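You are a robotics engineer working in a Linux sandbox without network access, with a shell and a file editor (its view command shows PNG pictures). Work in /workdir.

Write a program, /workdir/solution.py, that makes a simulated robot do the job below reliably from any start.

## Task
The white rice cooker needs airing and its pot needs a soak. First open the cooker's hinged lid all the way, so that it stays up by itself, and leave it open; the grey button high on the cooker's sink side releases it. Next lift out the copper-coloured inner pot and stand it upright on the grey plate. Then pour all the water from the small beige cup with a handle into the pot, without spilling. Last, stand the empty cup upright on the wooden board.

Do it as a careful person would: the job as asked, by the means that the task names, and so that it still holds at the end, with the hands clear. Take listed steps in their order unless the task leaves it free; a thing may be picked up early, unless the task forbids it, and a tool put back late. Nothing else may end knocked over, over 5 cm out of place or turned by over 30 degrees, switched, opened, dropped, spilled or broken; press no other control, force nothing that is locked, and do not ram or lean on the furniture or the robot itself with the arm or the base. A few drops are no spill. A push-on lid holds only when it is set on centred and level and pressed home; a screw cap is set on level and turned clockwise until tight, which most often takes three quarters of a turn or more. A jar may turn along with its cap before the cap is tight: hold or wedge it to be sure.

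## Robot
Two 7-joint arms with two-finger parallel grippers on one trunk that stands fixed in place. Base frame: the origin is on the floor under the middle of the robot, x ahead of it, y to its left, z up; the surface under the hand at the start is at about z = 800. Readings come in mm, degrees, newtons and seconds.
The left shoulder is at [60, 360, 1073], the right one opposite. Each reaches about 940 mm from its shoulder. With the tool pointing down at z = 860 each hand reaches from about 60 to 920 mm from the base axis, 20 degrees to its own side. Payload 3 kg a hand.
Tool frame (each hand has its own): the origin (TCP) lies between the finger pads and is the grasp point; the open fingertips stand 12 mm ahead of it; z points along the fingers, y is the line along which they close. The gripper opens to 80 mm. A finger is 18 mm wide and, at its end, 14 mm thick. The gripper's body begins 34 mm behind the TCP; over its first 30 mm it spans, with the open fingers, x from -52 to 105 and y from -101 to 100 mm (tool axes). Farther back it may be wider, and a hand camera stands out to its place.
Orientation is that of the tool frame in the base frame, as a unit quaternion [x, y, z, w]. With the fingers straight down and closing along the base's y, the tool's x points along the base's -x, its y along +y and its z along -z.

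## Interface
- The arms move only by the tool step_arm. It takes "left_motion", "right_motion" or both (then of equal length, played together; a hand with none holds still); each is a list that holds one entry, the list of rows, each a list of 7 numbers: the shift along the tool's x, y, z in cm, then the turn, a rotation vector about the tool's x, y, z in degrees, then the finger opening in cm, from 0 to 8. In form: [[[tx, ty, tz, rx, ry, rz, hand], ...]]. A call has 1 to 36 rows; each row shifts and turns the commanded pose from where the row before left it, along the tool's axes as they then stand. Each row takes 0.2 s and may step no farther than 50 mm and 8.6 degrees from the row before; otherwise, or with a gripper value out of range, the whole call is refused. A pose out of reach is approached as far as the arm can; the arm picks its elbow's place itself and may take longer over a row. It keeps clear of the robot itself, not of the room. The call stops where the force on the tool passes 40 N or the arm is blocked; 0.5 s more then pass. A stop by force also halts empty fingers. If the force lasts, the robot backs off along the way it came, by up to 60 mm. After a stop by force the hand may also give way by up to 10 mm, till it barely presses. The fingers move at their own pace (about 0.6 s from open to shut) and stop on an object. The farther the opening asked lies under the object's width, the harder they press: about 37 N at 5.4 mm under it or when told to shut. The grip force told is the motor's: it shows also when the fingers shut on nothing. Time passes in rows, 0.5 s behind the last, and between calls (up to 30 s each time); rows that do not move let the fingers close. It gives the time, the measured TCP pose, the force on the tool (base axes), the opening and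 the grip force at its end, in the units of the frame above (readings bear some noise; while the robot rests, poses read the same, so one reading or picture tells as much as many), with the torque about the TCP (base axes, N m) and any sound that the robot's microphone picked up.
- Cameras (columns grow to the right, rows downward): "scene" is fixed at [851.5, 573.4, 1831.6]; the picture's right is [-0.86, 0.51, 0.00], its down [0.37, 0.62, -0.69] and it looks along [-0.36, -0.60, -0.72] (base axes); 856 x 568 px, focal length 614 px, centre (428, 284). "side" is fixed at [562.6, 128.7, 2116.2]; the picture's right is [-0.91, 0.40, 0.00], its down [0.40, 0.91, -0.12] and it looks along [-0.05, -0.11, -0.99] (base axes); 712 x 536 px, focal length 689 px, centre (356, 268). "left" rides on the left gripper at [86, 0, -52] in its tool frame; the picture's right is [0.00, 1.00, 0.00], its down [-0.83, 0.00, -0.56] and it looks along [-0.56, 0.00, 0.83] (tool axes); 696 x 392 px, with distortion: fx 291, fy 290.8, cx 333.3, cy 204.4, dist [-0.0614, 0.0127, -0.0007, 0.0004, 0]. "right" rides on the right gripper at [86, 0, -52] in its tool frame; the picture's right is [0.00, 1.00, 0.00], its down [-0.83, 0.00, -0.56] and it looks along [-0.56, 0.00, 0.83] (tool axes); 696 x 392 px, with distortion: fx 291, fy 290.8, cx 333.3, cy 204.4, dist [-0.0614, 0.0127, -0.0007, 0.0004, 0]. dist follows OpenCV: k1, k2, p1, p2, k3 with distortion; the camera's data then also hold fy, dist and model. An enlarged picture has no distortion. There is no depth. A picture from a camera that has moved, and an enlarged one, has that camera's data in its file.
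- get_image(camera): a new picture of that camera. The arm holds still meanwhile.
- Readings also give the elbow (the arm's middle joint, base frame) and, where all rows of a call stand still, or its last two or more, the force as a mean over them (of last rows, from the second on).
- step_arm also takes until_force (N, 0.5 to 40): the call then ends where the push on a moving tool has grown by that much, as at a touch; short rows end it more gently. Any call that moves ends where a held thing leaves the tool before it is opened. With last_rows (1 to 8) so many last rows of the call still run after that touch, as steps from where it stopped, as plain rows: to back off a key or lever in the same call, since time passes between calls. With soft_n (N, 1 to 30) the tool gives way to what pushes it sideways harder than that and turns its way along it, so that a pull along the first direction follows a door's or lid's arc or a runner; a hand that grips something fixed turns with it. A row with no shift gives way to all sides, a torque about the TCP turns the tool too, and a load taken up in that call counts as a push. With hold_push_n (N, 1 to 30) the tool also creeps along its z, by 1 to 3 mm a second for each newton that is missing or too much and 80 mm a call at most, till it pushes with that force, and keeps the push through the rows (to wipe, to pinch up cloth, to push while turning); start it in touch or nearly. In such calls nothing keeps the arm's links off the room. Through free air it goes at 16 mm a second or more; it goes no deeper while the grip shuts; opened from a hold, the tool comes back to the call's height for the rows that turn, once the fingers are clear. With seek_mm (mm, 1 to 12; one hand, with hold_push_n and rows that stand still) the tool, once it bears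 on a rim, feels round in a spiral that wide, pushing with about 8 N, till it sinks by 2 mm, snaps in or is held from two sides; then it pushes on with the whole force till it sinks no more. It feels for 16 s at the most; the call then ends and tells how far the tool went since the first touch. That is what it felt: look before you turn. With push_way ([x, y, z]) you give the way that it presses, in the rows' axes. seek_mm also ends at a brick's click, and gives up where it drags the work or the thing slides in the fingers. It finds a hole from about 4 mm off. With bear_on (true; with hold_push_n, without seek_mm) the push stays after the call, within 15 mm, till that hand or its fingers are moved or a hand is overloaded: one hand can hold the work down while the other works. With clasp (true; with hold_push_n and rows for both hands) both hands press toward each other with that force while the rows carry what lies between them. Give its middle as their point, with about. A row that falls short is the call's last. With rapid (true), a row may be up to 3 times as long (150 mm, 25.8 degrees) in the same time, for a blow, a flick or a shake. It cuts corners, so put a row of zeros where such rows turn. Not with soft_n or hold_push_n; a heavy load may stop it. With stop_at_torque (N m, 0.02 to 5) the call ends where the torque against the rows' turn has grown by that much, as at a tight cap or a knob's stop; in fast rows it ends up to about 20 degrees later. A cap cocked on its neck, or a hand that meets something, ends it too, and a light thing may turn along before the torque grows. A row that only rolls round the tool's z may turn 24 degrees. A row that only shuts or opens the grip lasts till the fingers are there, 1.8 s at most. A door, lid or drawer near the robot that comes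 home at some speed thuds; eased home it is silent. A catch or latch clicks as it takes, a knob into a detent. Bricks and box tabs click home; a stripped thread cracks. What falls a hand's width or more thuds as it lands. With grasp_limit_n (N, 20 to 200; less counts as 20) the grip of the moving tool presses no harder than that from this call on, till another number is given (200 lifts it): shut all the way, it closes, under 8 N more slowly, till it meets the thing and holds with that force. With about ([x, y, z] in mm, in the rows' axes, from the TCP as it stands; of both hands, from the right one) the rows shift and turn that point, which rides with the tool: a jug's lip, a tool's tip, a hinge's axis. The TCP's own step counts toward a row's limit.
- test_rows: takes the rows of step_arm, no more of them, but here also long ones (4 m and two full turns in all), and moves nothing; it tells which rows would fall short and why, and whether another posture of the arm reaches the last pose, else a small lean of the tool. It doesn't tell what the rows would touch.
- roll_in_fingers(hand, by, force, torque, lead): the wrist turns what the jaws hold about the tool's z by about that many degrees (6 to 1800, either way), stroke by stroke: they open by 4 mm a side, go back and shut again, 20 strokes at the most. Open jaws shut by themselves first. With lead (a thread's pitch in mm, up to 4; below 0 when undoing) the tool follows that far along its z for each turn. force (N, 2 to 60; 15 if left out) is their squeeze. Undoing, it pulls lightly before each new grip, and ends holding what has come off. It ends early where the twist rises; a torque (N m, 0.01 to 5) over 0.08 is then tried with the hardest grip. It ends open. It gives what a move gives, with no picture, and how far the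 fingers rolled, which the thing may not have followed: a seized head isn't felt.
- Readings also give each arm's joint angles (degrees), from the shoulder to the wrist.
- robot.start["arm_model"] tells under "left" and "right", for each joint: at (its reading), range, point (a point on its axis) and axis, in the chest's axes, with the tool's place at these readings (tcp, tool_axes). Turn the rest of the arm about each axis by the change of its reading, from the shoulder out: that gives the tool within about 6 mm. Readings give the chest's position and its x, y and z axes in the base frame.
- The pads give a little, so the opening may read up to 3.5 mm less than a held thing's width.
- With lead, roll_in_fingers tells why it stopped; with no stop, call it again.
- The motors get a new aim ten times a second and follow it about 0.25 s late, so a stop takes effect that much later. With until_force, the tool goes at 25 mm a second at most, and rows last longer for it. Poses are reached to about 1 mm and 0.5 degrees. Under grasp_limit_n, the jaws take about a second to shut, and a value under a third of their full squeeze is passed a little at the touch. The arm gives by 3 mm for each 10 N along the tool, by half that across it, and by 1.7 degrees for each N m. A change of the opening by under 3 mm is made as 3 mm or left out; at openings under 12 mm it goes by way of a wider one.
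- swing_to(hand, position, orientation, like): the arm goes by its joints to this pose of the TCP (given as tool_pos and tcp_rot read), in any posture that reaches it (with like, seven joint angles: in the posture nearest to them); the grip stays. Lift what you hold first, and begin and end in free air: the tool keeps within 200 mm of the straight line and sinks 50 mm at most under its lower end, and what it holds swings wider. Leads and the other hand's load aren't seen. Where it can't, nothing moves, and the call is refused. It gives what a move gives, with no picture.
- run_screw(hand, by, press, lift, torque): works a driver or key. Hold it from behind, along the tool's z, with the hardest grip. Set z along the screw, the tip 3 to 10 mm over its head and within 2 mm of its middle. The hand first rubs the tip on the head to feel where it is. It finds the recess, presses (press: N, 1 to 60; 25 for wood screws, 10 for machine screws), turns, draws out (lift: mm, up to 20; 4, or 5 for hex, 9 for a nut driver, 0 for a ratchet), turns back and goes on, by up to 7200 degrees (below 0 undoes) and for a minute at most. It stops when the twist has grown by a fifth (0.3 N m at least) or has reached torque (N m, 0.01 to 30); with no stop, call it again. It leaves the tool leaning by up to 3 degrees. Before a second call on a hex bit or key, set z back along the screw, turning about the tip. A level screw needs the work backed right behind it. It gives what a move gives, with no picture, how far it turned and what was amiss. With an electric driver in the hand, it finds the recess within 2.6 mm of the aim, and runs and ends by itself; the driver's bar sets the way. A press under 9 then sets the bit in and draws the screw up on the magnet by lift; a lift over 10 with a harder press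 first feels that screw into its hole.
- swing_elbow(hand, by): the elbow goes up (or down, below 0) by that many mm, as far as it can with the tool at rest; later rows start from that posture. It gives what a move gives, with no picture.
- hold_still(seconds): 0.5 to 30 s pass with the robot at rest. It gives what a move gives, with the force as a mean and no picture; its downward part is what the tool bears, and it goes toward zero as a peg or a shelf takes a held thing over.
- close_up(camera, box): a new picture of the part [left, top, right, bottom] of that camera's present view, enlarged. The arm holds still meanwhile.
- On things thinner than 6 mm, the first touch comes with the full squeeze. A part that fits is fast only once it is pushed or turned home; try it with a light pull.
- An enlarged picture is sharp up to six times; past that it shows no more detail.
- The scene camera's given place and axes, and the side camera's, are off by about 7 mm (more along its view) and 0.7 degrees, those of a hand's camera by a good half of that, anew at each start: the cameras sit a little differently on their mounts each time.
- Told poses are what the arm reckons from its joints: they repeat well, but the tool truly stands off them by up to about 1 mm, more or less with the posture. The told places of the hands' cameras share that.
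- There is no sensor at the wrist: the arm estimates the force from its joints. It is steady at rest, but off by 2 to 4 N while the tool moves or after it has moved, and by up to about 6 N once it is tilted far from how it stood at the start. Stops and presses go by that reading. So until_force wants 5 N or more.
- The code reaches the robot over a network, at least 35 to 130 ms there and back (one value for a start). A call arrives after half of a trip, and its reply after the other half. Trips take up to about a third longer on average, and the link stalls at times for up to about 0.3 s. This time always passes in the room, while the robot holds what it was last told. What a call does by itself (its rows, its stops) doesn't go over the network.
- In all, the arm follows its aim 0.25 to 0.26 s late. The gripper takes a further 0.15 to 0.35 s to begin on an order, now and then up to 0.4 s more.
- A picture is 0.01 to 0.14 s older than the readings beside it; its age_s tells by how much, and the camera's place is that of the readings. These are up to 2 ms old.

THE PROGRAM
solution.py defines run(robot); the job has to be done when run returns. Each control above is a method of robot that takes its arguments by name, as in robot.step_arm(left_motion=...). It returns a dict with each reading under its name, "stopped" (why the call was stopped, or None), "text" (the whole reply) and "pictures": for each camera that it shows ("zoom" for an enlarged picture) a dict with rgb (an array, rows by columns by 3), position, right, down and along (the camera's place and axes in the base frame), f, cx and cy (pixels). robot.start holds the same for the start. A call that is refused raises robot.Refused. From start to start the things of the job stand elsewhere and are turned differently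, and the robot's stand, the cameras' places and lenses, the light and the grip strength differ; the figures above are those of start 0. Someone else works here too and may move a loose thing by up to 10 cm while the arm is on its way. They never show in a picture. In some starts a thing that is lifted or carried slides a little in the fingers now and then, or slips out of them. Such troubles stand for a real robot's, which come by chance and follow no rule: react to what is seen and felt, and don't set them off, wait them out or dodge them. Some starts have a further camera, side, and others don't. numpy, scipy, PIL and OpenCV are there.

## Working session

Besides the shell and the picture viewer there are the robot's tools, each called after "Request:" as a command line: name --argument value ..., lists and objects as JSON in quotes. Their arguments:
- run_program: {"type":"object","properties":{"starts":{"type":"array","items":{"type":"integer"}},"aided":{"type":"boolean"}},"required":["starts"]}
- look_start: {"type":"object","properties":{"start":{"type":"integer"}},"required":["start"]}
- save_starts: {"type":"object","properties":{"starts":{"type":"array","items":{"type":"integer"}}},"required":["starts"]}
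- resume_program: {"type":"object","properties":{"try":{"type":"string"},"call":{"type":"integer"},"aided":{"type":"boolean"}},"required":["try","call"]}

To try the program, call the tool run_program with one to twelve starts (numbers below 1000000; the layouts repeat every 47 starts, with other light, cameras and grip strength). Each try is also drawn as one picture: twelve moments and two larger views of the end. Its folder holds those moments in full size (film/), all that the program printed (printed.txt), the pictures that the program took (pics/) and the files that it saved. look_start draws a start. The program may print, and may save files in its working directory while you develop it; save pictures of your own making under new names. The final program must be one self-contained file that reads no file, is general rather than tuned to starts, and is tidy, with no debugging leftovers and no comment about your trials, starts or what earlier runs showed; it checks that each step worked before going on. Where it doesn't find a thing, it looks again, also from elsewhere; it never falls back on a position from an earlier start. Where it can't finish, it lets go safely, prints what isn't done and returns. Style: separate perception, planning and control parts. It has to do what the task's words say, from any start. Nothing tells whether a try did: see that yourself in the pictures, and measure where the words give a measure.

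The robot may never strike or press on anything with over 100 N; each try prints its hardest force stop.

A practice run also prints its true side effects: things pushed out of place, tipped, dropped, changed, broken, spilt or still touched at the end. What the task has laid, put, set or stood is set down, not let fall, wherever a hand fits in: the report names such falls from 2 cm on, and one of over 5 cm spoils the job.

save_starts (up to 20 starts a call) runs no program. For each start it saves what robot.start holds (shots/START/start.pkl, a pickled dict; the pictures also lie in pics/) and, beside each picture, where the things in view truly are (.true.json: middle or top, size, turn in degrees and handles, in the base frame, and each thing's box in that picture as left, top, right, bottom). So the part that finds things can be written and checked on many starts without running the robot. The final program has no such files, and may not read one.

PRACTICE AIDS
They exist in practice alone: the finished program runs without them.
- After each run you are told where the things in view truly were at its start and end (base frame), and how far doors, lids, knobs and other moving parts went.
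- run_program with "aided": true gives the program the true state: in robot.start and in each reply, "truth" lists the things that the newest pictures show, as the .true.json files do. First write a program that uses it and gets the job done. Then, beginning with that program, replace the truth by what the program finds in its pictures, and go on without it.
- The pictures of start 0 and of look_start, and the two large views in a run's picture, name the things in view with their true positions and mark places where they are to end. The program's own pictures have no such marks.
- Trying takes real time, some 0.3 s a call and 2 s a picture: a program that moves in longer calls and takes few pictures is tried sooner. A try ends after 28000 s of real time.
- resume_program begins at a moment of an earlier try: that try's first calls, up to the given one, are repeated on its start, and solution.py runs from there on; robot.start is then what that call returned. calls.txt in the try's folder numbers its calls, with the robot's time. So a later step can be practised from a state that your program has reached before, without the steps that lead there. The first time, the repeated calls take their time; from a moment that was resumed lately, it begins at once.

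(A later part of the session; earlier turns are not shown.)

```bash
        self._step([[0, 0, 0, 0, 0, 0, opening / 10]] * 2)

    def grasp(self, hold):
        self.set_fingers(0)
        if not hold.least_width <= self.width <= hold.most_width:
            raise Trouble(f"the {self.side} hand has no proper hold of the {hold.name}")
        self.held = hold

    def wait(self, seconds):
        self._step([[0, 0, 0, 0, 0, 0, self.opening / 10]] * round(seconds / 0.2))

    def look(self):
        picture = self.robot.get_image(camera=self.side)["pictures"][self.side]
        return View(picture, self.lens)


Hold = namedtuple("Hold", "name least_width most_width")
RIM_PINCH, FLANGE_PINCH, WALL_GRIP = Hold("pot", 7, 16), Hold("pot", 1.5, 11), Hold("pot", 0.8, 6)
CUP_GRIP = Hold("cup", 56, 72)

POT_CARRY_Z, CUP_CARRY_Z = 1015.0, 1035.0        # heights of their rims
CUP_HOVER = 85.0
WORK_MIDDLE, WORK_REACH = np.array([430.0, 0.0, COUNTER_Z]), (290, 620)


class Job:
    """The steps of the job, and what is known about the things."""

    def __init__(self, robot):
        self.robot = robot
        readings = dict(robot.start)
        self.left, self.right = Arm(robot, "left", readings), Arm(robot, "right", readings)
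        self.cooker = self.plate = self.pot = self.cup = self.board = None
        self.lid_open = False

    # ---- moving and looking ----------------------------------------------------------
    def planner(self, arm, ignore=()):
        other = self.right if arm is self.left else self.left
        cylinders = [(0, 0, 40, 2000)]
        clutter = (650, 0, 1100)
        if self.cooker:
            cylinders += cooker_cylinders(self.cooker, self.lid_open)
            clutter = (self.cooker.centre[0] - 75, self.cooker.centre[1] - 150, 1100)
        if self.plate is not None:
            cylinders.append((*self.plate[:2], PLATE_R, PLATE_Z))
        if self.pot and "pot" not in ignore:
            cylinders.append((*self.pot.rim[:2], POT_R + 2, self.pot.rim[2] + 2))
        if self.cup and "cup" not in ignore:
            cylinders.append((*self.cup.rim[:2], HANDLE_R, self.cup.rim[2]))
        return Planner(arm.model, arm.joints, arm.pose, Room(cylinders, clutter, arm_balls(other.model, other.joints)))

    def travel(self, arm, goal):
        gap, angle = pose_gap(arm.pose, goal)
        if gap > 4 or angle > 2:
            arm.follow(arm.first_reachable(self.planner(arm).routes(goal)), FREE)

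    def park(self, arm):
        self.travel(arm, survey_pose(arm.side))

    def look_at(self, arm, target, distance, bearings, elevations, find):
        """What find sees of a target, from up to three different places."""
        tried = []
        for pose in self.planner(arm).looks(target, distance, bearings, elevations):
            if all(np.linalg.norm(pose.p - other) > 0.3 * distance for other in tried):
                tried.append(pose.p)
                try:
                    self.travel(arm, pose)
                except Trouble:
                    continue
                found = find(arm.look())
                if found is not None or len(tried) >= 3:
                    return found
        return None

    def look_down_at(self, arm, target, distance, find):
        return self.look_at(arm, target, distance, range(0, 360, 45), (85, 72, 60), find)

    def search(self, name, find, *arms):
        """Look over the counter from above; failing that, look at its parts from nearer by."""
        for arm in arms:
            self.park(arm)
            found = find(arm.look())
            if found is not None:
                return found
        for arm in arms:
            for y in (100, 350) if arm is self.left else (-100, -400):
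                found = self.look_down_at(arm, WORK_MIDDLE + [0, y, 0], 450, find)
                if found is not None:
                    return found
        raise Trouble(f"the {name} is not to be seen")

    def survey(self):
        """Calibrate the hand cameras, and find the cooker and the things that stand on the counter."""
        for arm in (self.left, self.right):
            arm.lens = calibrate(View(self.robot.start["pictures"][arm.side]), arm.width)
            self.cooker = self.cooker or find_cooker(View(self.robot.start["pictures"][arm.side], arm.lens))
        for arm in (self.right, self.left):
            if arm.lens is None:
                self.park(arm)
                arm.lens = calibrate(arm.look(), arm.width)
        self.cup = self.search("cup", lambda view: find_cup(view, WORK_MIDDLE + CUP_HEIGHT * UP, WORK_REACH),
                               self.right, self.left)

    # ---- the lid ---------------------------------------------------------------------
    def open_lid(self):
        left = self.left
        if self.cooker is None:
            self.cooker = self.look_at(left, np.array([780.0, 80.0, 1000.0]), 520, (150, 170, 190), (50, 40),
                                       find_cooker)
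        if self.cooker is None:
            raise Trouble("the cooker is not to be seen")
        left.set_fingers(0)
        self.travel(left, front_view_pose(self.cooker))
        for gap in (45, 8):
            self.cooker = find_front(left.look(), self.cooker)
            if self.cooker is None:
                left.shift(-60 * left.pose.R[:, 2] + 100 * UP)
                raise Trouble("the cooker's button is not to be seen")
            left.move(button_pose(self.cooker, gap))
        left.feel(button_pose(self.cooker, -BUTTON_TRAVEL - 1), force=9)
        left.follow([button_pose(self.cooker, 50), front_view_pose(self.cooker)], NEAR)
        self.travel(self.right, self.watch_pose())
        angle = find_lid_angle(self.right.look(), self.cooker)
        if angle is None or angle < LID_OPEN - 5:
            raise Trouble("the lid is not fully open")
        self.lid_open = True

    # ---- the pot ---------------------------------------------------------------------
    def watch_pose(self):
        """Beside the cooker, where the right hand sees pot and lid and is ready to help."""
        return flange_pose(Pot(at_height(self.cooker.centre, SEATED_RIM_Z), UP), self.cooker.front + 109, 215, 115)

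    def lift_pot(self):
        """Take the pot by its wall and lift it clear of the cooker.

        In the cooker only the edge of its flange can be pinched. So the left hand raises the pot by
        that, and the right hand holds it for a moment while the left takes a firm grip lower down.
        """
        left, right = self.left, self.right
        left_side, right_side = self.cooker.front + 38, self.cooker.front + 109
        self.pot = Pot(at_height(self.cooker.centre, SEATED_RIM_Z), UP)
        left.set_fingers(30)
        right.set_fingers(24)
        self.travel(right, self.watch_pose())
        self.travel(left, rim_pose(self.pot, left_side, 94.5, 120))
        seen = find_resting_pot(left.look(), self.pot.rim, 100)
        if seen is None:
            raise Trouble("the pot is not to be seen in the cooker")
        self.pot = Pot(at_height(seen.rim, SEATED_RIM_Z), UP)
        self.cooker = self.cooker._replace(centre=at_height(seen.rim, DECK_Z))
        left.follow([rim_pose(self.pot, left_side, 94.5, height) for height in (60, 20)], NEAR)
        left.feel(rim_pose(self.pot, left_side, 94.5, 1))
        left.grasp(RIM_PINCH)
        pinch = self.pot.rim + 94.5 * heading(left_side) - left.pose.p
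        left.shift(55 * UP, GENTLE)

        raised = Pot(self.pot.rim + 55 * UP, UP)
        self.pot = find_held_pot(right.look(), raised, left.pose.p + pinch)
        if self.pot is None:
            raise Trouble("the pot has not come up with the hand")
        right.move(flange_pose(self.pot, right_side, 140, 3))
        right.feel(flange_pose(self.pot, right_side, 103, 1), FEELING)
        right.grasp(FLANGE_PINCH)
        left.set_fingers(30)
        left.feel(shifted(left.pose, -31 * UP - 6 * heading(left_side)), FEELING)
        left.grasp(WALL_GRIP)
        right.set_fingers(26)
        back = heading(right_side)
        right.follow([shifted(right.pose, 40 * back), self.watch_pose()], NEAR)

        held_at = left.pose.p + 14 * UP
        self.pot = find_held_pot(right.look(), Pot(held_at - 89 * heading(left_side), UP), held_at)
        if self.pot is None:
            raise Trouble("the pot is not to be seen in the hand")
        self.steer_pot(at_height(self.cooker.centre, self.pot.rim[2] + 5), GENTLE)
        self.steer_pot(at_height(self.cooker.centre, DECK_Z + POT_HEIGHT + 25), GENTLE)

    def steer_pot(self, rim, pace):
        """Bring the held pot upright, with its rim's middle at that place."""
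        self.move_pot([shifted(turned(self.left.pose, self.pot.rim, swing(self.pot.axis, UP)), rim - self.pot.rim)],
                      pace)

    def move_pot(self, poses, pace):
        before = self.left.pose
        self.left.follow(poses, pace)
        after = self.left.pose
        spin = after.R @ before.R.T
        self.pot = Pot(after.p + spin @ (self.pot.rim - before.p), spin @ self.pot.axis)

    def stand_pot(self):
        left, right = self.left, self.right
        right.set_fingers(80)
        self.plate = self.search("plate", lambda view: find_plate(view, WORK_MIDDLE, WORK_REACH), right)
        for _ in range(4):
            paths = plan_pot_carry(self.planner(left, ["pot"]), self.pot, self.cooker, self.plate, POT_CARRY_Z)
            if level_distance(self.pot.rim, self.plate) > 30:
                self.move_pot(left.first_reachable(paths), LOADED)
            seen = self.look_at(right, self.plate + 70 * UP, 430, range(-130, -50, 15), (33, 40), self.see_pot_over_plate)
            if seen is None:
                raise Trouble("the plate is not to be seen under the pot")
            self.pot, self.plate = seen
            if level_distance(self.pot.rim, self.plate) < 30:
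                break
        self.steer_pot(at_height(self.plate, STANDING_RIM_Z + 16), GENTLE)
        if not left.feel(shifted(left.pose, -32 * UP)):
            raise Trouble("the pot did not meet the plate")
        left.set_fingers(34)
        left.shift(70 * UP, FEELING)
        self.park(left)
        self.pot = find_resting_pot(right.look(), at_height(self.plate, STANDING_RIM_Z), 40)
        if self.pot is None:
            raise Trouble("the pot is not to be seen on the plate")

    def see_pot_over_plate(self, view):
        pot = find_held_pot(view, self.pot, self.left.pose.p + 14 * UP)
        plate = find_plate(view, self.plate, 130)
        return None if pot is None or plate is None else (pot, plate)

    # ---- the cup ---------------------------------------------------------------------
    def take_cup(self):
        right = self.right
        right.set_fingers(80)
        near = self.cup.rim

        def with_handle(view):
            cup = find_cup(view, near, 130)
            return cup if cup and cup.handle is not None else None

        self.cup = self.look_down_at(right, near, 260, with_handle)
        if self.cup is None:
            raise Trouble("the cup is not to be seen")
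        yaw = plan_cup_grasps(self.planner(right, ["cup"]), self.cup, CUP_HOVER)[0]
        self.travel(right, cup_pose(self.cup.rim + CUP_HOVER * UP, yaw))
        seen = find_cup(right.look(), self.cup.rim, 12)
        if seen is None or level_distance(seen.rim, self.cup.rim) > 8:
            raise Trouble("the cup has moved")
        self.cup = self.cup._replace(rim=seen.rim)
        right.move(cup_pose(seen.rim + 40 * UP, yaw))
        if right.feel(cup_pose(seen.rim, yaw), FEELING):
            right.shift(60 * UP)
            raise Trouble("the fingers met the cup")
        right.grasp(CUP_GRIP)
        right.shift(30 * UP, GENTLE)

    def pour(self):
        right = self.right
        pours = plan_pours(self.planner(right, ["cup"]), self.pot, CUP_CARRY_Z)
        pour = right.first_reachable(pours, lambda option: option.carry + option.tipping)
        right.follow(pour.carry, LOADED)
        self.pot = find_resting_pot(self.left.look(), self.pot.rim, 120) or self.pot
        poses = tipping(self.pot.rim + pour.offset, pour.yaw, pour.toward, POUR_TILTS)
        right.move(poses[0], GENTLE)
        right.follow(poses[1:], Pace(8, 3.2, False))
        right.wait(2.0)
        right.follow(poses[-2::-1], Pace(16, 6, False))
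        right.move(pour.carry[-1], LOADED)

    def stand_cup(self):
        right = self.right
        self.board = self.search("board", lambda view: find_board(view, WORK_MIDDLE, (400, 700)), self.left)
        right.follow(right.first_reachable(plan_cup_carry(self.planner(right, ["cup"]), self.board.centre, CUP_CARRY_Z)),
                     LOADED)
        _, yaw = cup_in_hand(right.pose)
        rim = self.board.centre + CUP_HEIGHT * UP
        right.move(cup_pose(rim + 50 * UP, yaw), LOADED)
        right.look()
        find_board(self.left.look(), self.board.centre, 260)
        right.move(cup_pose(rim + 14 * UP, yaw), GENTLE)
        if not right.feel(cup_pose(rim - 10 * UP, yaw)):
            raise Trouble("the cup did not meet the board")
        right.set_fingers(80)
        right.shift(70 * UP, FEELING)
        self.cup = Cup(rim, None)

        def cup_and_water(view):
            cup = find_cup(view, rim, 60)
            return cup and (cup, holds_water(view, cup))

        self.cup, water = self.look_down_at(right, rim, 260, cup_and_water)
        self.park(right)


def run(robot):
    job = Job(robot)
    for step in (job.survey, job.open_lid, job.lift_pot, job.stand_pot, job.take_cup, job.pour, job.stand_cup):
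        step()
EOF
cat > dev/dbg.py <<'EOF'


# ---------------------------------------------------------------- dev only
import pickle as _pk, time as _tm, traceback as _tb
np.set_printoptions(precision=1, suppress=True, linewidth=220)
_S = {'truth': {}, 'n': 0, 'pic': None, 'depth': 0}
def _fmt(v):
    if isinstance(v, tuple): return '(' + ' '.join(_fmt(x) for x in v) + ')'
    if isinstance(v, np.ndarray): return str(np.round(v, 3).tolist()) if np.abs(v).max() <= 1.001 else str(np.round(v, 1).tolist())
    if isinstance(v, float): return '%.1f' % v
    return str(v)
def _tr(name):
    t = _S['truth'].get(name)
    if not t: return '-'
    c = np.array(t['centre'])
    if name == 'cup': c = c - 15 * heading(t['yaw'])
    return '%s yaw %s tilt %s now %s' % (_fmt(c), t.get('yaw'), t.get('tilt'), t.get('now'))
class _Robot:
    def __init__(s, r): s._r = r; s.start = r.start; s.Refused = r.Refused; s._note(r.start)
    def _note(s, rep):
        for t in rep.get('truth', []) or []: _S['truth'][t['name']] = t
    def __getattr__(s, k):
        f = getattr(s._r, k)
        def g(**kw):
            rep = f(**kw); s._note(rep)
            if k == 'test_rows' and 'every row' not in rep['text']: print('    TEST', rep['text'][:200].replace('\n', ' '))
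            if k == 'step_arm':
                side = 'left' if 'left_motion' in kw else 'right'
                heard = [l for l in rep['text'].split('\n') if 'heard' in l]
                print('  %5.1f %s %2d p%s w%.1f F%s q%s %s %s' % (rep['time'], side[0], len(kw[side + '_motion'][0]), np.array(rep[side + '_tool_pos']), rep[side + '_gripper_width'],
                      np.round(rep[side + '_wrist_force']).astype(int), np.round(rep[side + '_joint angles']).astype(int), (rep['stopped'] or '')[:75], heard or ''))
                if rep[side + '_grip_force'] > 10 and rep[side + '_gripper_width'] > .5 and _S['truth']:
                    print('          held', _tr('cup' if rep[side + '_gripper_width'] > 40 else 'inner pot'))
            return rep
        return g
_vi = View.__init__
def _vinit(s, picture, lens=None):
    _vi(s, picture, lens); s.picture = picture; s.lens = lens
View.__init__ = _vinit
def _wrap(name, what):
    f = globals()[name]
    def g(view, *a):
        _S['depth'] += 1; t = _tm.time()
        try: r = f(view, *a)
        finally: _S['depth'] -= 1
        _S['n'] += 1
        print('SEE %d %s -> %s | true %s (%.1fs)' % (_S['n'], name, _fmt(r) if name != 'calibrate' else (r and r.shift), _tr(what), _tm.time() - t))
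        pl = lambda v: (type(v).__name__, tuple(v)) if hasattr(v, '_fields') else v
        _pk.dump(dict(name=name, picture=view.picture, lens=view.lens and tuple(view.lens), args=[pl(x) for x in a], result=pl(r), truth=dict(_S['truth'])), open('see_%02d_%s.pkl' % (_S['n'], name), 'wb'))
        return r
    globals()[name] = g
for _n, _w in dict(calibrate='', find_cooker='rice cooker lid', find_front='rice cooker lid', find_lid_angle='rice cooker lid', find_resting_pot='inner pot', find_held_pot='inner pot',
                   find_plate='side plate', find_cup='cup', find_board='wooden board', holds_water='cup', find_held_cup='cup', board_under='wooden board', pot_is_wet='inner pot').items():
    if _n in globals(): _wrap(_n, _w)
def _wrapm(name):
    f = getattr(Job, name)
    def g(s, *a, **k):
        print('==', name)
        try: return f(s, *a, **k)
        except Trouble as e: print('!! TROUBLE in', name, e); raise
    setattr(Job, name, g)
for _n in [n for n in vars(Job) if not n.startswith('_') and n not in ('planner', 'travel', 'park', 'watch_pose', 'move_pot', 'look_at', 'look_down_at', 'steer_pot', 'see_pot_over_plate') and callable(getattr(Job, n))]: _wrapm(_n)
_run = run
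def run(robot):
    try: _run(_Robot(robot))
    except Exception: _tb.print_exc(file=__import__('sys').stdout)
EOF
cat > mk.sh <<'EOF'
#!/bin/bash
cd /workdir; cat src/a_head.py src/b_see.py src/c_plan.py src/d_ctl.py > solution.py
[ "$1" = dbg ] && cat dev/dbg.py >> solution.py
python3 -c "import ast;ast.parse(open('/workdir/solution.py').read())"
EOF
chmod +x mk.sh; ./mk.sh dbg
cat > dev/t3.py <<'EOF'
exec(open('dev/dv.py').read()); exec(open('src/c_plan.py').read())
d,th=shot(1)
ML,MR=ArmModel(d,'left'),ArmModel(d,'right')
d2,_=shot(2)
print(ML.forward(np.radians([d2['left_joint angles']]))[0].p,d2['left_tool_pos'])
for cx,cy in ((717,110),(767,60),(767,110),(767,160),(817,60),(817,110),(717,60),(717,160),(817,160)):
    c=Cooker(np.array([cx,cy,989.]),99); pot=Pot(at_height(c.centre,986),UP); up=Pot(pot.rim+52*UP,UP)
    print(cx,cy)
    for M,poses in ((ML,[front_view_pose(c),button_pose(c,0),rim_pose(pot,137,94.5,120),rim_pose(pot,137,94.5,0),rim_pose(pot,137,89,140)]),(MR,[flange_pose(pot,208,215,115),flange_pose(up,208,140,3),flange_pose(up,208,103,1)])):
        q,m=M.natural(stacked(poses)); s=M.strain(q,m)
        print('  ',np.round(s,2),np.round(m,3).tolist(), np.round(np.degrees(q[[0,-1]])).tolist())
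EOF
python3 dev/t3.py
```

```text
[[ 464.65  288.3  1421.85]] [464.6, 287.5, 1421.9]
717 110
   [0.05 0.08 0.   0.   0.  ] [0.0, 0.0, 0.0, 0.0, 0.0] [[-26.0, 23.0, 4.0, 104.0, 65.0, 87.0, 52.0], [18.0, 11.0, 0.0, 96.0, -0.0, 73.0, -115.0]]
   [1.26 1.69 1.37] [0.0, 0.001, 0.0] [[-56.0, -16.0, 95.0, 145.0, 6.0, -29.0, 104.0], [74.0, 30.0, -41.0, 123.0, 1.0, -30.0, 111.0]]
767 60
   [0.06 0.08 0.   0.   0.  ] [0.0, 0.0, 0.0, 0.0, 0.0] [[-21.0, 28.0, 6.0, 97.0, 67.0, 83.0, 56.0], [20.0, 24.0, 0.0, 77.0, -0.0, 79.0, -113.0]]
   [0.94 7.69 0.86] [0.0, 0.026, 0.0] [[13.0, 4.0, 23.0, 142.0, 16.0, -32.0, 78.0], [39.0, 26.0, -7.0, 120.0, 5.0, -31.0, 90.0]]
767 110
   [0.05 0.08 0.   0.   0.  ] [0.0, 0.0, 0.0, 0.0, 0.0] [[-25.0, 30.0, 6.0, 92.0, 65.0, 87.0, 56.0], [16.0, 21.0, 0.0, 82.0, -0.0, 77.0, -117.0]]
   [19.58  1.14  0.88] [0.066, 0.0, 0.0] [[-6.0, 15.0, 54.0, 132.0, 41.0, -33.0, 52.0], [58.0, 32.0, -27.0, 114.0, 2.0, -27.0, 104.0]]
767 160
   [0.05 0.07 0.   0.   0.  ] [0.0, 0.0, 0.0, 0.0, 0.0] [[-30.0, 34.0, 6.0, 87.0, 62.0, 91.0, 57.0], [12.0, 18.0, 0.0, 86.0, -0.0, 76.0, -121.0]]
   [31.31  1.09  0.83] [1.775, 0.0, 0.0] [[-17.0, 12.0, 55.0, 116.0, -132.0, 17.0, 119.0], [66.0, 38.0, -33.0, 107.0, 4.0, -23.0, 109.0]]
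817 60
   [0.05 0.08 0.   0.   0.  ] [0.0, 0.0, 0.0, 0.0, 0.0] [[-21.0, 36.0, 8.0, 84.0, 66.0, 82.0, 61.0], [19.0, 37.0, 0.0, 57.0, -0.0, 86.0, -114.0]]
   [0.71 0.85 0.6 ] [0.0, 0.0, 0.0] [[32.0, 10.0, -1.0, 134.0, 5.0, -29.0, 87.0], [24.0, 32.0, 9.0, 110.0, 11.0, -27.0, 77.0]]
817 110
   [0.05 0.07 0.   0.   0.  ] [0.0, 0.0, 0.0, 0.0, 0.0] [[-25.0, 39.0, 8.0, 79.0, 63.0, 87.0, 62.0], [15.0, 32.0, 0.0, 64.0, -0.0, 83.0, -118.0]]
   [0.62 0.69 0.44] [0.0, 0.0, 0.0] [[63.0, 15.0, -29.0, 129.0, 5.0, -27.0, 94.0], [44.0, 36.0, -13.0, 104.0, 4.0, -24.0, 95.0]]
717 60
   [0.06 0.09 0.   0.   0.  ] [0.0, 0.0, 0.0, 0.0, 0.0] [[-21.0, 20.0, 4.0, 108.0, 68.0, 83.0, 52.0], [22.0, 14.0, 0.0, 91.0, -0.0, 74.0, -111.0]]
   [ 2.59 31.    8.65] [0.009, 0.117, 0.029] [[-14.0, -3.0, 54.0, 150.0, 18.0, -33.0, 82.0], [60.0, 23.0, -27.0, 129.0, 3.0, -33.0, 100.0]]
717 160
   [0.05 0.07 0.   0.   0.  ] [0.0, 0.0, 0.0, 0.0, 0.0] [[-30.0, 26.0, 4.0, 99.0, 62.0, 91.0, 52.0], [13.0, 9.0, 0.0, 99.0, -0.0, 72.0, -120.0]]
   [31.3   1.41  1.09] [1.989, 0.0, 0.0] [[4.0, 1.0, 36.0, 123.0, -136.0, 15.0, 119.0], [78.0, 35.0, -41.0, 116.0, 6.0, -26.0, 111.0]]
817 160
   [0.05 0.07 0.   0.   0.  ] [0.0, 0.0, 0.0, 0.0, 0.0] [[-29.0, 43.0, 8.0, 72.0, 61.0, 91.0, 63.0], [11.0, 29.0, 0.0, 69.0, -0.0, 81.0, -122.0]]
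   [0.99 0.73 0.46] [0.0, 0.0, 0.0] [[81.0, 24.0, -48.0, 123.0, -3.0, -23.0, 111.0], [54.0, 42.0, -23.0, 96.0, 4.0, -19.0, 103.0]]
```

```bash
cd /workdir && ls && cat mk.sh && wc -l src/* dev/* && cat src/a_head.py
```

```text
dev
mk.sh
out
pics
runs
shots
solution.py
src
start0
#!/bin/bash
cd /workdir; cat src/a_head.py src/b_see.py src/c_plan.py src/d_ctl.py > solution.py
[ "$1" = dbg ] && cat dev/dbg.py >> solution.py
python3 -c "import ast;ast.parse(open('/workdir/solution.py').read())"
  110 src/a_head.py
  393 src/b_see.py
  312 src/c_plan.py
  385 src/d_ctl.py
   15 dev/cam.py
   66 dev/dbg.py
   17 dev/dv.py
   49 dev/e1.py
   12 dev/e2.py
   18 dev/fing0.py
  114 dev/lib.py
   12 dev/mont.py
   10 dev/summ.py
   22 dev/t1.py
   15 dev/t2.py
   11 dev/t3.py
   19 dev/t_cal.py
   31 dev/t_cal2.py
 1611 total
"""Open the rice cooker, stand its pot on the plate, pour the cup into it, stand the cup on the board.

Lengths are in mm and angles in degrees, in the base frame unless said otherwise.
"""
from collections import namedtuple

import cv2
import numpy as np
from scipy.optimize import least_squares
from scipy.spatial.transform import Rotation, Slerp

# ======================================================================================
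# Sizes of the things and of the hand
# ======================================================================================
COUNTER_Z = 800.0
LID_HALF = (119.0, 142.0)       # half the lid's width and half its length
HINGE = (0.0, -128.0, 991.0)    # across the cooker, toward its front, height
LID_OPEN = 86.0
BUTTON_Z, BUTTON_OUT, BUTTON_TRAVEL = 963.0, 149.5, 5.0
DECK_Z = 989.0                  # top of the cooker's body
SEATED_RIM_Z = 986.0            # the pot's rim while the pot is in the cooker
POT_R, POT_MOUTH_R, POT_HEIGHT = 100.5, 88.5, 120.0
STANDING_RIM_Z = 930.0          # the pot's rim while the pot is on the plate
PLATE_R, PLATE_Z = 99.5, 820.0
CUP_R, CUP_MOUTH_R, CUP_FOOT_R, CUP_HEIGHT, HANDLE_R = 35.0, 31.5, 30.0, 68.0, 65.0
BOARD_SIZE, BOARD_Z = (270.0, 115.0), 812.0

FINGERTIP = 12.0
CAMERA_PLACE = np.array([86.3, 0.0, -52.3])                     # in the tool frame
CAMERA_AXES = np.array([[0.0, -0.8269, -0.5624],                # columns: right, down, along
                        [1.0, 0.0, 0.0],
                        [0.0, -0.5624, 0.8269]])

UP = np.array([0.0, 0.0, 1.0])


class Trouble(Exception):
    """A step did not work."""


class Slipped(Trouble):
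    """What a hand held has left it."""


# ======================================================================================
# Geometry
# ======================================================================================
Pose = namedtuple("Pose", "p R")


def unit(v):
    v = np.asarray(v, float)
    return v / np.linalg.norm(v, axis=-1, keepdims=True)


def heading(angle):
    """The level unit vector (or vectors) at this angle from the base's x."""
    a = np.radians(angle)
    return np.stack([np.cos(a), np.sin(a), np.zeros_like(a)], axis=-1)


def bearing(v):
    return np.degrees(np.arctan2(v[..., 1], v[..., 0]))


def wrap(angle):
    return (angle + 180.0) % 360.0 - 180.0


def at_height(p, z):
    return np.array([p[0], p[1], z], float)


def level_distance(a, b):
    return float(np.hypot(a[0] - b[0], a[1] - b[1]))


def turn(axis, angle):
    return Rotation.from_rotvec(unit(axis) * np.radians(angle)).as_matrix()


def angle_between(a, b):
    return float(np.degrees(np.arctan2(np.linalg.norm(np.cross(a, b)), np.dot(a, b))))


def swing(a, b):
    """The smallest rotation that takes direction a to direction b."""
    angle = angle_between(a, b)
    return turn(np.cross(a, b), angle) if angle > 1e-4 else np.eye(3)


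def frame(z, x_towards):
    z = unit(z)
    x = unit(x_towards - z * np.dot(x_towards, z))
    return np.column_stack([x, np.cross(z, x), z])


def shifted(pose, by):
    return Pose(pose.p + by, pose.R)


def turned(pose, pivot, rotation):
    return Pose(pivot + rotation @ (pose.p - pivot), rotation @ pose.R)


def pose_gap(a, b):
    """Distance and angle between two poses."""
    return np.linalg.norm(a.p - b.p), np.degrees(Rotation.from_matrix(a.R.T @ b.R).magnitude())
```

```bash
cd /workdir && cat src/b_see.py
```

```text
# ======================================================================================
# Perception
# ======================================================================================
Outline = namedtuple("Outline", "points tangents")
Lens = namedtuple("Lens", "cast shift turn")         # a hand camera's colour cast and mount error
Cooker = namedtuple("Cooker", "centre front")        # front: bearing of the button's side
Pot = namedtuple("Pot", "rim axis")
Cup = namedtuple("Cup", "rim handle")                # handle: its bearing
Board = namedtuple("Board", "centre yaw")


def circle(centre, radius, count=72, axis=UP):
    around = np.arange(count) * 360.0 / count
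    tilt = swing(UP, axis)
    return Outline(centre + radius * heading(around) @ tilt.T, heading(around + 90) @ tilt.T)


def segments(ends, count=8):
    steps = np.linspace(0.12, 0.88, count)[:, None]
    ends = np.asarray(ends, float)
    return Outline(np.vstack([a + steps * (b - a) for a, b in ends]),
                   np.repeat(unit(ends[:, 1] - ends[:, 0]), count, axis=0))


def joined(*outlines):
    return Outline(*(np.vstack(part) for part in zip(*outlines)))


class View:
    """A picture, as brightness, yellowness and redness, with its camera's corrected place."""

    def __init__(self, picture, lens=None):
        told = np.column_stack([picture["right"], picture["down"], picture["along"]])
        self.place = np.asarray(picture["position"], float)
        self.axes = told
        if lens:
            self.place = self.place + told @ lens.shift
            self.axes = told @ lens.turn
        self.focal = np.array([picture["f"], picture.get("fy", picture["f"])], float)
        self.middle = np.array([picture["cx"], picture["cy"]], float)
        self.distortion = np.asarray(picture.get("dist", np.zeros(5)), float)
        rgb = cv2.GaussianBlur(np.asarray(picture["rgb"], np.float32), (0, 0), 0.8)
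        red, green, blue = np.log(rgb + 12).transpose(2, 0, 1)
        self.colour = np.dstack([(red + green + blue) / 3, (red + green) / 2 - blue, red - green])
        self.size = np.array(rgb.shape[1::-1])
        self.cast = lens.cast if lens else self._cast()
        self.colour -= self.cast

    def _cast(self):
        """The colour that white things have in this picture."""
        pixels = self.colour.reshape(-1, 3)
        bright = pixels[pixels[:, 0] > np.percentile(pixels[:, 0], 75)]
        cast = np.median(bright, axis=0)
        for spread in (0.2, 0.1, 0.06):
            near = np.abs(bright[:, 1:] - cast[1:]).max(axis=1) < spread
            cast = np.median(bright[near], axis=0) if near.any() else cast
        return cast

    def project(self, points):
        """Pixels of points; NaN for those that lie behind the camera or far to its side."""
        local = (points - self.place) @ self.axes
        depth = np.where(local[..., 2] > 0.5 * np.hypot(local[..., 0], local[..., 1]), local[..., 2], np.nan)
        x, y = local[..., 0] / depth, local[..., 1] / depth
        k1, k2, p1, p2, k3 = self.distortion
        r2 = x * x + y * y
        radial = 1 + r2 * (k1 + r2 * (k2 + r2 * k3))
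        bent = np.stack([x * radial + 2 * p1 * x * y + p2 * (r2 + 2 * x * x),
                         y * radial + 2 * p2 * x * y + p1 * (r2 + 2 * y * y)], axis=-1)
        return bent * self.focal + self.middle

    def sample(self, pixels):
        """Colours at pixels; NaN outside the picture."""
        flat = np.nan_to_num(pixels, nan=-9.0).astype(np.float32).reshape(-1, 2)
        grid = np.pad(flat, ((0, -len(flat) % 1024), (0, 0))).reshape(-1, 1024, 2)
        colours = cv2.remap(self.colour, grid, None, cv2.INTER_LINEAR, borderValue=(np.nan,) * 3)
        return colours.reshape(-1, 3)[:len(flat)].reshape(*pixels.shape[:-1], 3)

    def colours(self, points):
        return self.sample(self.project(points))

    def normals(self, outline):
        """Pixels of an outline and its normals there; outward for a circle seen from above."""
        pixels = self.project(outline.points)
        along = unit(self.project(outline.points + 0.5 * outline.tangents) - pixels)
        return pixels, np.stack([-along[..., 1], along[..., 0]], axis=-1)

    def contrast(self, pixels, normals, sign=0):
        """Colour step across edges; with a sign, only brightness that rises (or falls) outward."""
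        step = np.nan_to_num(self.sample(pixels + 1.2 * normals) - self.sample(pixels - 1.2 * normals))
        if np.any(sign):
            return np.maximum(sign * step[..., 0], 0)
        return np.sqrt((step ** 2) @ np.array([1.0, 2.0, 2.0], np.float32))


def level_grid(centre, reach, step):
    """Points (rows along x, columns along y) on the level of centre."""
    reach_x, reach_y = np.broadcast_to(reach, 2)
    x, y = np.meshgrid(np.arange(-reach_x, reach_x + 0.1, step), np.arange(-reach_y, reach_y + 0.1, step),
                       indexing="ij")
    return centre + np.stack([x, y, np.zeros_like(x)], axis=-1)


def edge_scores(view, outline, shifts, full, sign=0):
    """For each shift of the outline, the share of it that lies on edges with a contrast of full."""
    shifts = shifts.reshape(-1, 1, 3)
    scores = [np.minimum(view.contrast(*view.normals(Outline(outline.points + part, outline.tangents)), sign),
                         full).mean(axis=1) / full
              for part in np.array_split(shifts, 1 + len(shifts) // 2000)]
    return np.concatenate(scores)


def best_shift(view, outline, shifts, full, sign=0):
    scores = edge_scores(view, outline, shifts, full, sign)
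    return shifts.reshape(-1, 3)[np.argmax(scores)], float(scores.max())


def fit_outline(view, shape, guess, spread, reaches, full, sign=0):
    """Fit shape(parameters) to the picture's edges, looking ever less far (pixels) beside it.

    Gives the parameters and the share of the outline that then lies on an edge.
    """
    guess = np.asarray(guess, float)
    found = guess
    for reach in reaches:
        pixels, normals = view.normals(shape(found))
        offsets = np.arange(-reach, reach + 0.01, 0.25)[:, None, None]
        profile = view.contrast(pixels + offsets * normals, normals, sign)
        peak, strength = profile.argmax(axis=0), profile.max(axis=0)
        seen = (strength > 0.3 * full) & (peak > 0) & (peak < len(offsets) - 1)
        if seen.sum() < 8:
            return found, 0.0
        edge = (pixels + offsets[peak, 0] * normals)[seen]
        weight = np.minimum(strength[seen] / full, 1.0)

        def misfit(values):
            gap = np.nan_to_num(((view.project(shape(values).points[seen]) - edge) * normals[seen]).sum(axis=1))
            scale = max(0.5, reach / 4)
            softened = np.sign(gap) * scale * np.sqrt(np.log1p((gap / scale) ** 2))
            return np.concatenate([weight * softened, (values - guess) / spread])

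        found = least_squares(misfit, found, x_scale=spread, max_nfev=25).x
    gap = ((view.project(shape(found).points[seen]) - edge) * normals[seen]).sum(axis=1)
    return found, float(weight[np.abs(gap) < 1.0].sum() / len(pixels))


FINGER_EDGES = np.array([            # of one finger, in the tool frame, y counted from its pad's face
    [[8.75, 8.95, 10.6], [8.75, 9.15, -4.5]],
    [[8.75, 7.5, -5.0], [-8.75, 7.8, -4.7]],
    [[-8.75, 7.8, -4.35], [-8.75, 0.5, -4.25]],
    [[8.75, 0.0, 10.55], [8.75, 9.0, 10.7]],
    [[8.75, 14.05, 10.6], [8.75, 14.25, -3.5]],
    [[8.75, 15.1, -4.0], [10.0, 26.5, -22.8]],
    [[-8.75, 7.55, -5.0], [-10.0, 14.3, -16.4]]])


def calibrate(view, opening):
    """The mount error of a hand's camera, from where its picture shows the fingers."""
    finger = FINGER_EDGES + [0, opening / 2, 0]
    ends = (np.vstack([finger, finger * [1, -1, 1]]) - CAMERA_PLACE) @ CAMERA_AXES

    def shape(error):
        seen_from_lens = (ends - error[:3]) @ Rotation.from_rotvec(np.radians(error[3:])).as_matrix()
        return segments(view.place + seen_from_lens @ view.axes.T)

    steps = np.arange(-9, 9.1, 0.75)
    shifts = np.stack(np.meshgrid(steps, steps, np.arange(-13, 13.1, 1.3)), axis=-1) @ view.axes.T
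    shift, _ = best_shift(view, shape(np.zeros(6)), shifts, 0.5)
    error, share = fit_outline(view, shape, [*(-shift @ view.axes), 0, 0, 0], [4, 4, 4, 0.1, 0.1, 0.1], (3, 2), 0.2)
    if share < 0.4:
        return None
    return Lens(view.cast, error[:3], Rotation.from_rotvec(np.radians(error[3:])).as_matrix())


def silhouette(view, points, count=80):
    """The outline that a convex body with these points on it has in a view."""
    rays = (points - view.place) @ view.axes
    flat = rays[:, :2] / np.maximum(rays[:, 2:], 1.0)
    loop = cv2.convexHull((flat * 1000).astype(np.float32), returnPoints=False).ravel()
    loop = np.append(loop, loop[0])
    run = np.concatenate([[0], np.cumsum(np.linalg.norm(np.diff(flat[loop], axis=0), axis=1))])
    stations = np.linspace(0, run[-1], count, endpoint=False)
    on_loop = np.column_stack([np.interp(stations, run, points[loop, k]) for k in range(3)])
    piece = np.searchsorted(run, stations, side="right") - 1
    return Outline(on_loop, unit(points[loop[piece + 1]] - points[loop[piece]]))


def moved(outline, pivot, x, y, yaw):
    """An outline turned about the upright through pivot, and shifted."""
    spin = turn(UP, yaw)
    return Outline((outline.points - pivot) @ spin.T + pivot + [x, y, 0], outline.tangents @ spin.T)


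def on_cooker(cooker, points):
    """Base-frame places of points given as (across, toward the front, height) on the cooker."""
    return at_height(cooker.centre, 0) + np.asarray(points, float) @ turn(UP, cooker.front - 90).T


def lid_ring(scale, z):
    around = heading(np.arange(0, 360, 5.0))[:, :2]
    ring = scale * np.array(LID_HALF) * np.sign(around) * np.abs(around) ** 0.6
    return np.column_stack([ring, np.full(len(ring), z)])


SHUT_LID = np.vstack([lid_ring(*ring) for ring in ((1.0, 992), (0.985, 1020), (0.93, 1032), (0.75, 1040))])


def find_cooker(view):
    """The shut cooker: a wide white patch with the lid's outline."""
    grid = level_grid(np.array([800.0, 50.0, 1030.0]), (400, 600), 8)
    colours = np.nan_to_num(view.colours(grid), nan=-1.0)
    white = np.minimum(colours[..., 0], 0.1) - 2 * np.abs(colours[..., 1:]).sum(axis=-1)
    white = cv2.blur(np.maximum(white, -0.6), (25, 21))
    guess = grid[np.unravel_index(white.argmax(), white.shape)]
    shifts = level_grid(np.zeros(3), 48, 4)
    options = []
    for front in range(42, 140, 6):                  # the sink, and so the button, is on the robot's left
        outline = silhouette(view, on_cooker(Cooker(guess, front), SHUT_LID))
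        shift, score = best_shift(view, outline, shifts, 0.2)
        options.append((score, front, guess + shift))
    _, front, centre = max(options, key=lambda option: option[0])
    outline = silhouette(view, on_cooker(Cooker(centre, front), SHUT_LID))
    (x, y, yaw), share = fit_outline(view, lambda v: moved(outline, centre, *v), [0, 0, 0], [10, 10, 5], (4, 2), 0.12)
    return Cooker(at_height(centre + [x, y, 0], DECK_Z), front + yaw) if share > 0.45 else None


def find_front(view, cooker):
    """The cooker, placed exactly by its button and by the dark panel below it."""
    def outlines(front):
        here = Cooker(cooker.centre, front)
        panel = segments(on_cooker(here, [[[-48.5, 143.5, 855], [-48.5, 143.5, 930]],
                                          [[-48.5, 143.5, 930], [48.5, 143.5, 930]],
                                          [[48.5, 143.5, 930], [48.5, 143.5, 855]]]), 14)
        button = segments(on_cooker(here, [[[-19.5, 147, 953], [-19.5, 147, 972]],
                                           [[-19.5, 144, 972.5], [19.5, 144, 972.5]],
                                           [[19.5, 147, 972], [19.5, 147, 953]],
                                           [[19.5, 149, 953], [-19.5, 149, 953]]]), 6)
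        return panel, button

    shifts = level_grid(np.zeros(3), 40, 1.25)
    options = [(*best_shift(view, joined(*outlines(front)), shifts, 0.25), front)
               for front in cooker.front + np.arange(-8, 8.1, 4)]
    shift, _, front = max(options, key=lambda option: option[1])
    panel, button = outlines(front)
    pivot = on_cooker(Cooker(cooker.centre, front), [0, BUTTON_OUT, 0])
    found, share = fit_outline(view, lambda v: moved(joined(panel, button), pivot, *v), [*shift[:2], 0],
                               [5, 5, 3], (3, 2), 0.15)
    button_seen = edge_scores(view, moved(button, pivot, *found), np.zeros(3), 0.06)[0]
    if share < 0.45 or button_seen < 0.4:
        return None
    front += found[2]
    return Cooker(at_height(pivot + [*found[:2], 0] - BUTTON_OUT * heading(front), DECK_Z), front)


def find_lid_angle(view, cooker):
    """How far the lid stands open."""
    hinge, axis = on_cooker(cooker, HINGE), heading(cooker.front - 90)
    lid = on_cooker(cooker, SHUT_LID) - hinge
    angles = np.arange(0.0, 93.0, 1.0)
    play = level_grid(np.zeros(3), 3, 1.5)
    scores = [best_shift(view, silhouette(view, hinge + lid @ turn(axis, angle - 1.5).T), play, 0.15)[1]
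              for angle in angles]
    return float(angles[np.argmax(scores)]) if max(scores) > 0.35 else None


def find_circle(view, near, radius, reach, full, sign=0):
    """The middle of the best level circle at the height of near, and the share of it that shows."""
    for step in (max(1.0, reach / 40), 1.0):
        shift, _ = best_shift(view, circle(near, radius, 48), level_grid(np.zeros(3), reach, step), full, sign)
        near, reach = near + shift, 2 * step
    found, share = fit_outline(view, lambda v: circle(near + [*v, 0], radius), [0, 0], [5, 5], (3, 1.5), full, sign)
    return near + [*found, 0], share


def fit_pot(view, pot, spread):
    """The pot's rim and axis, refined from a close guess; None unless a dark mouth shows there."""
    def pose(v):
        return Pot(pot.rim + v[:3], unit(pot.axis + np.radians([*v[3:], 0])))

    found, share = fit_outline(view, lambda v: circle(pose(v).rim, POT_R, 96, pose(v).axis), np.zeros(5),
                               spread, (5, 3, 1.5), 0.3, 1)
    pot = pose(found)
    mouth = view.colours(np.vstack([circle(pot.rim, r, 36, pot.axis).points for r in (75, 92)]))[:, 0]
    mouth = mouth[np.isfinite(mouth)]
    return pot if share > 0.25 and len(mouth) > 20 and np.median(mouth) < -0.8 else None


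def find_resting_pot(view, near, reach):
    """The pot that stands about level with its rim about at the height of near."""
    rim, _ = find_circle(view, near, POT_R, reach, 0.6, 1)
    return fit_pot(view, Pot(rim, UP), [5, 5, 1, 1, 1])


def find_held_pot(view, pot, held_at):
    """The pot that hangs from one point of its rim, and may have swung or slid there."""
    slides = np.arange(-12, 6.1, 1.5)[:, None] * UP
    options = []
    for lean in level_grid(np.zeros(3), 12, 1.5).reshape(-1, 3):
        axis = unit(pot.axis + np.radians(lean))
        rim = held_at + swing(pot.axis, axis) @ (pot.rim - held_at)
        slide, score = best_shift(view, circle(rim, POT_R, 48, axis), slides, 0.6, 1)
        options.append((score, Pot(rim + slide, axis)))
    return fit_pot(view, max(options, key=lambda option: option[0])[1], [3, 3, 3, 3, 3])


def find_plate(view, near, reach):
    """The plate's middle: a circle of its size that is plain grey inside."""
    grid = level_grid(at_height(near, PLATE_Z), reach, 4).reshape(-1, 3)
    scores = edge_scores(view, circle(np.zeros(3), PLATE_R, 48), grid, 0.12)
    for _ in range(6):
        guess = grid[scores.argmax()]
        scores[np.linalg.norm(grid - guess, axis=1) < 40] = 0
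        centre, share = find_circle(view, guess, PLATE_R, 6, 0.12)
        inside = view.colours(np.vstack([circle(centre, r).points for r in (35, 60, 85)]))
        inside = inside[np.isfinite(inside[:, 0])]
        if share > 0.3 and len(inside) > 100:
            grey = (np.abs(inside[:, 1:]).max(axis=1) < 0.09) & (inside[:, 0] > -1.1)
            if grey.mean() > 0.7:
                return centre
    return None


def beige(colours):
    """How much each colour is that of the cup, from 0 to 1."""
    brightness, yellow, red = np.moveaxis(np.nan_to_num(colours), -1, 0)
    return np.clip((yellow - 0.04) / 0.08, 0, 1) * (yellow < 0.42) * (np.abs(red - 0.05) < 0.13) * (brightness > -1.3)


def cup_outline(view, rim):
    """Both edges of the cup's rim, and its two sides as this view shows them."""
    toward = bearing(view.place - rim)
    height = view.place[2] - rim[2]
    sight = (CUP_R + height * (CUP_R - CUP_FOOT_R) / CUP_HEIGHT) / max(level_distance(view.place, rim), 1.0)
    parts = [circle(rim, CUP_R, 48), circle(rim, CUP_MOUTH_R, 24)]
    if sight < 0.8:
        sides = heading(toward + np.degrees(np.arccos(sight)) * np.array([1, -1]))
        parts.append(segments([[rim + CUP_R * side, rim + CUP_FOOT_R * side - CUP_HEIGHT * UP] for side in sides]))
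    return joined(*parts)


def find_cup(view, near, reach):
    """The upright cup whose rim is at the height of near: a beige ring, and where its handle points."""
    grid = level_grid(near, reach, 4).reshape(-1, 1, 3)
    ring = circle(np.zeros(3), CUP_R - 2, 24).points
    outside = circle(np.zeros(3), CUP_R + 16, 24).points
    scores = beige(view.colours(grid + ring)).mean(axis=1) - 0.6 * beige(view.colours(grid + outside)).mean(axis=1)
    options = []
    for _ in range(3):
        guess = grid[scores.argmax(), 0]
        scores[np.linalg.norm(grid[:, 0] - guess, axis=1) < 40] = -1
        for spread, step in ((24, 2.0), (3, 0.5)):
            shift, score = best_shift(view, cup_outline(view, guess), level_grid(np.zeros(3), spread, step), 0.2)
            guess = guess + shift
        options.append((score, beige(view.colours(guess + ring)).mean(), guess))
    score, colour, rim = max(options, key=lambda option: option[0] * option[1])
    if score < 0.4 or colour < 0.5:
        return None
    ways = np.arange(0, 360, 2.0)
    loop = np.array([[44, -7], [50, -8], [56, -12], [60, -18], [62, -26]])
    handles = rim + heading(ways)[:, None] * loop[:, :1] + UP * loop[:, 1:]
    beside = 11 * heading(ways + 90)[:, None]
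    stands_out = (2 * beige(view.colours(handles)) - beige(view.colours(handles + beside))
                  - beige(view.colours(handles - beside))).mean(axis=1)
    stands_out = sum(np.roll(stands_out, k) for k in range(-2, 3)) / 10
    return Cup(rim, float(ways[stands_out.argmax()]) if stands_out.max() > 0.25 else None)


def holds_water(view, cup):
    """Whether a cup, seen from above, has a pale surface in it where its beige floor would show."""
    middle = view.colours(level_grid(cup.rim - 50 * UP, 10, 2)).reshape(-1, 3)
    rim = view.colours(circle(cup.rim, CUP_R - 2).points)
    return np.nanmedian(middle[:, 1]) < 0.6 * np.nanmedian(rim[:, 1])


def brown(colours):
    colours = np.nan_to_num(colours)
    return (colours[..., 1] > 0.2) & (colours[..., 2] > 0.11) & (colours[..., 0] < -0.2)


def find_board(view, near, reach):
    """The board: a brown rectangle of its size."""
    step = 3.0
    grid = level_grid(at_height(near, BOARD_Z), reach, step)
    mask = brown(view.colours(grid)).astype(np.uint8)
    mask = cv2.morphologyEx(cv2.morphologyEx(mask, cv2.MORPH_CLOSE, np.ones((5, 5))), cv2.MORPH_OPEN, np.ones((5, 5)))
    for contour in cv2.findContours(mask, cv2.RETR_EXTERNAL, cv2.CHAIN_APPROX_NONE)[0]:
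        corners = grid[0, 0, :2] + step * cv2.boxPoints(cv2.minAreaRect(contour))[:, ::-1]
        short, long = sorted([corners[1] - corners[0], corners[2] - corners[1]], key=np.linalg.norm)
        size = np.linalg.norm([long, short], axis=1)
        if np.abs(size - BOARD_SIZE).max() < 22 and cv2.contourArea(contour) * step ** 2 > 0.6 * size.prod():
            return Board(at_height(corners.mean(axis=0), BOARD_Z), float(bearing(long)))
    return None
```

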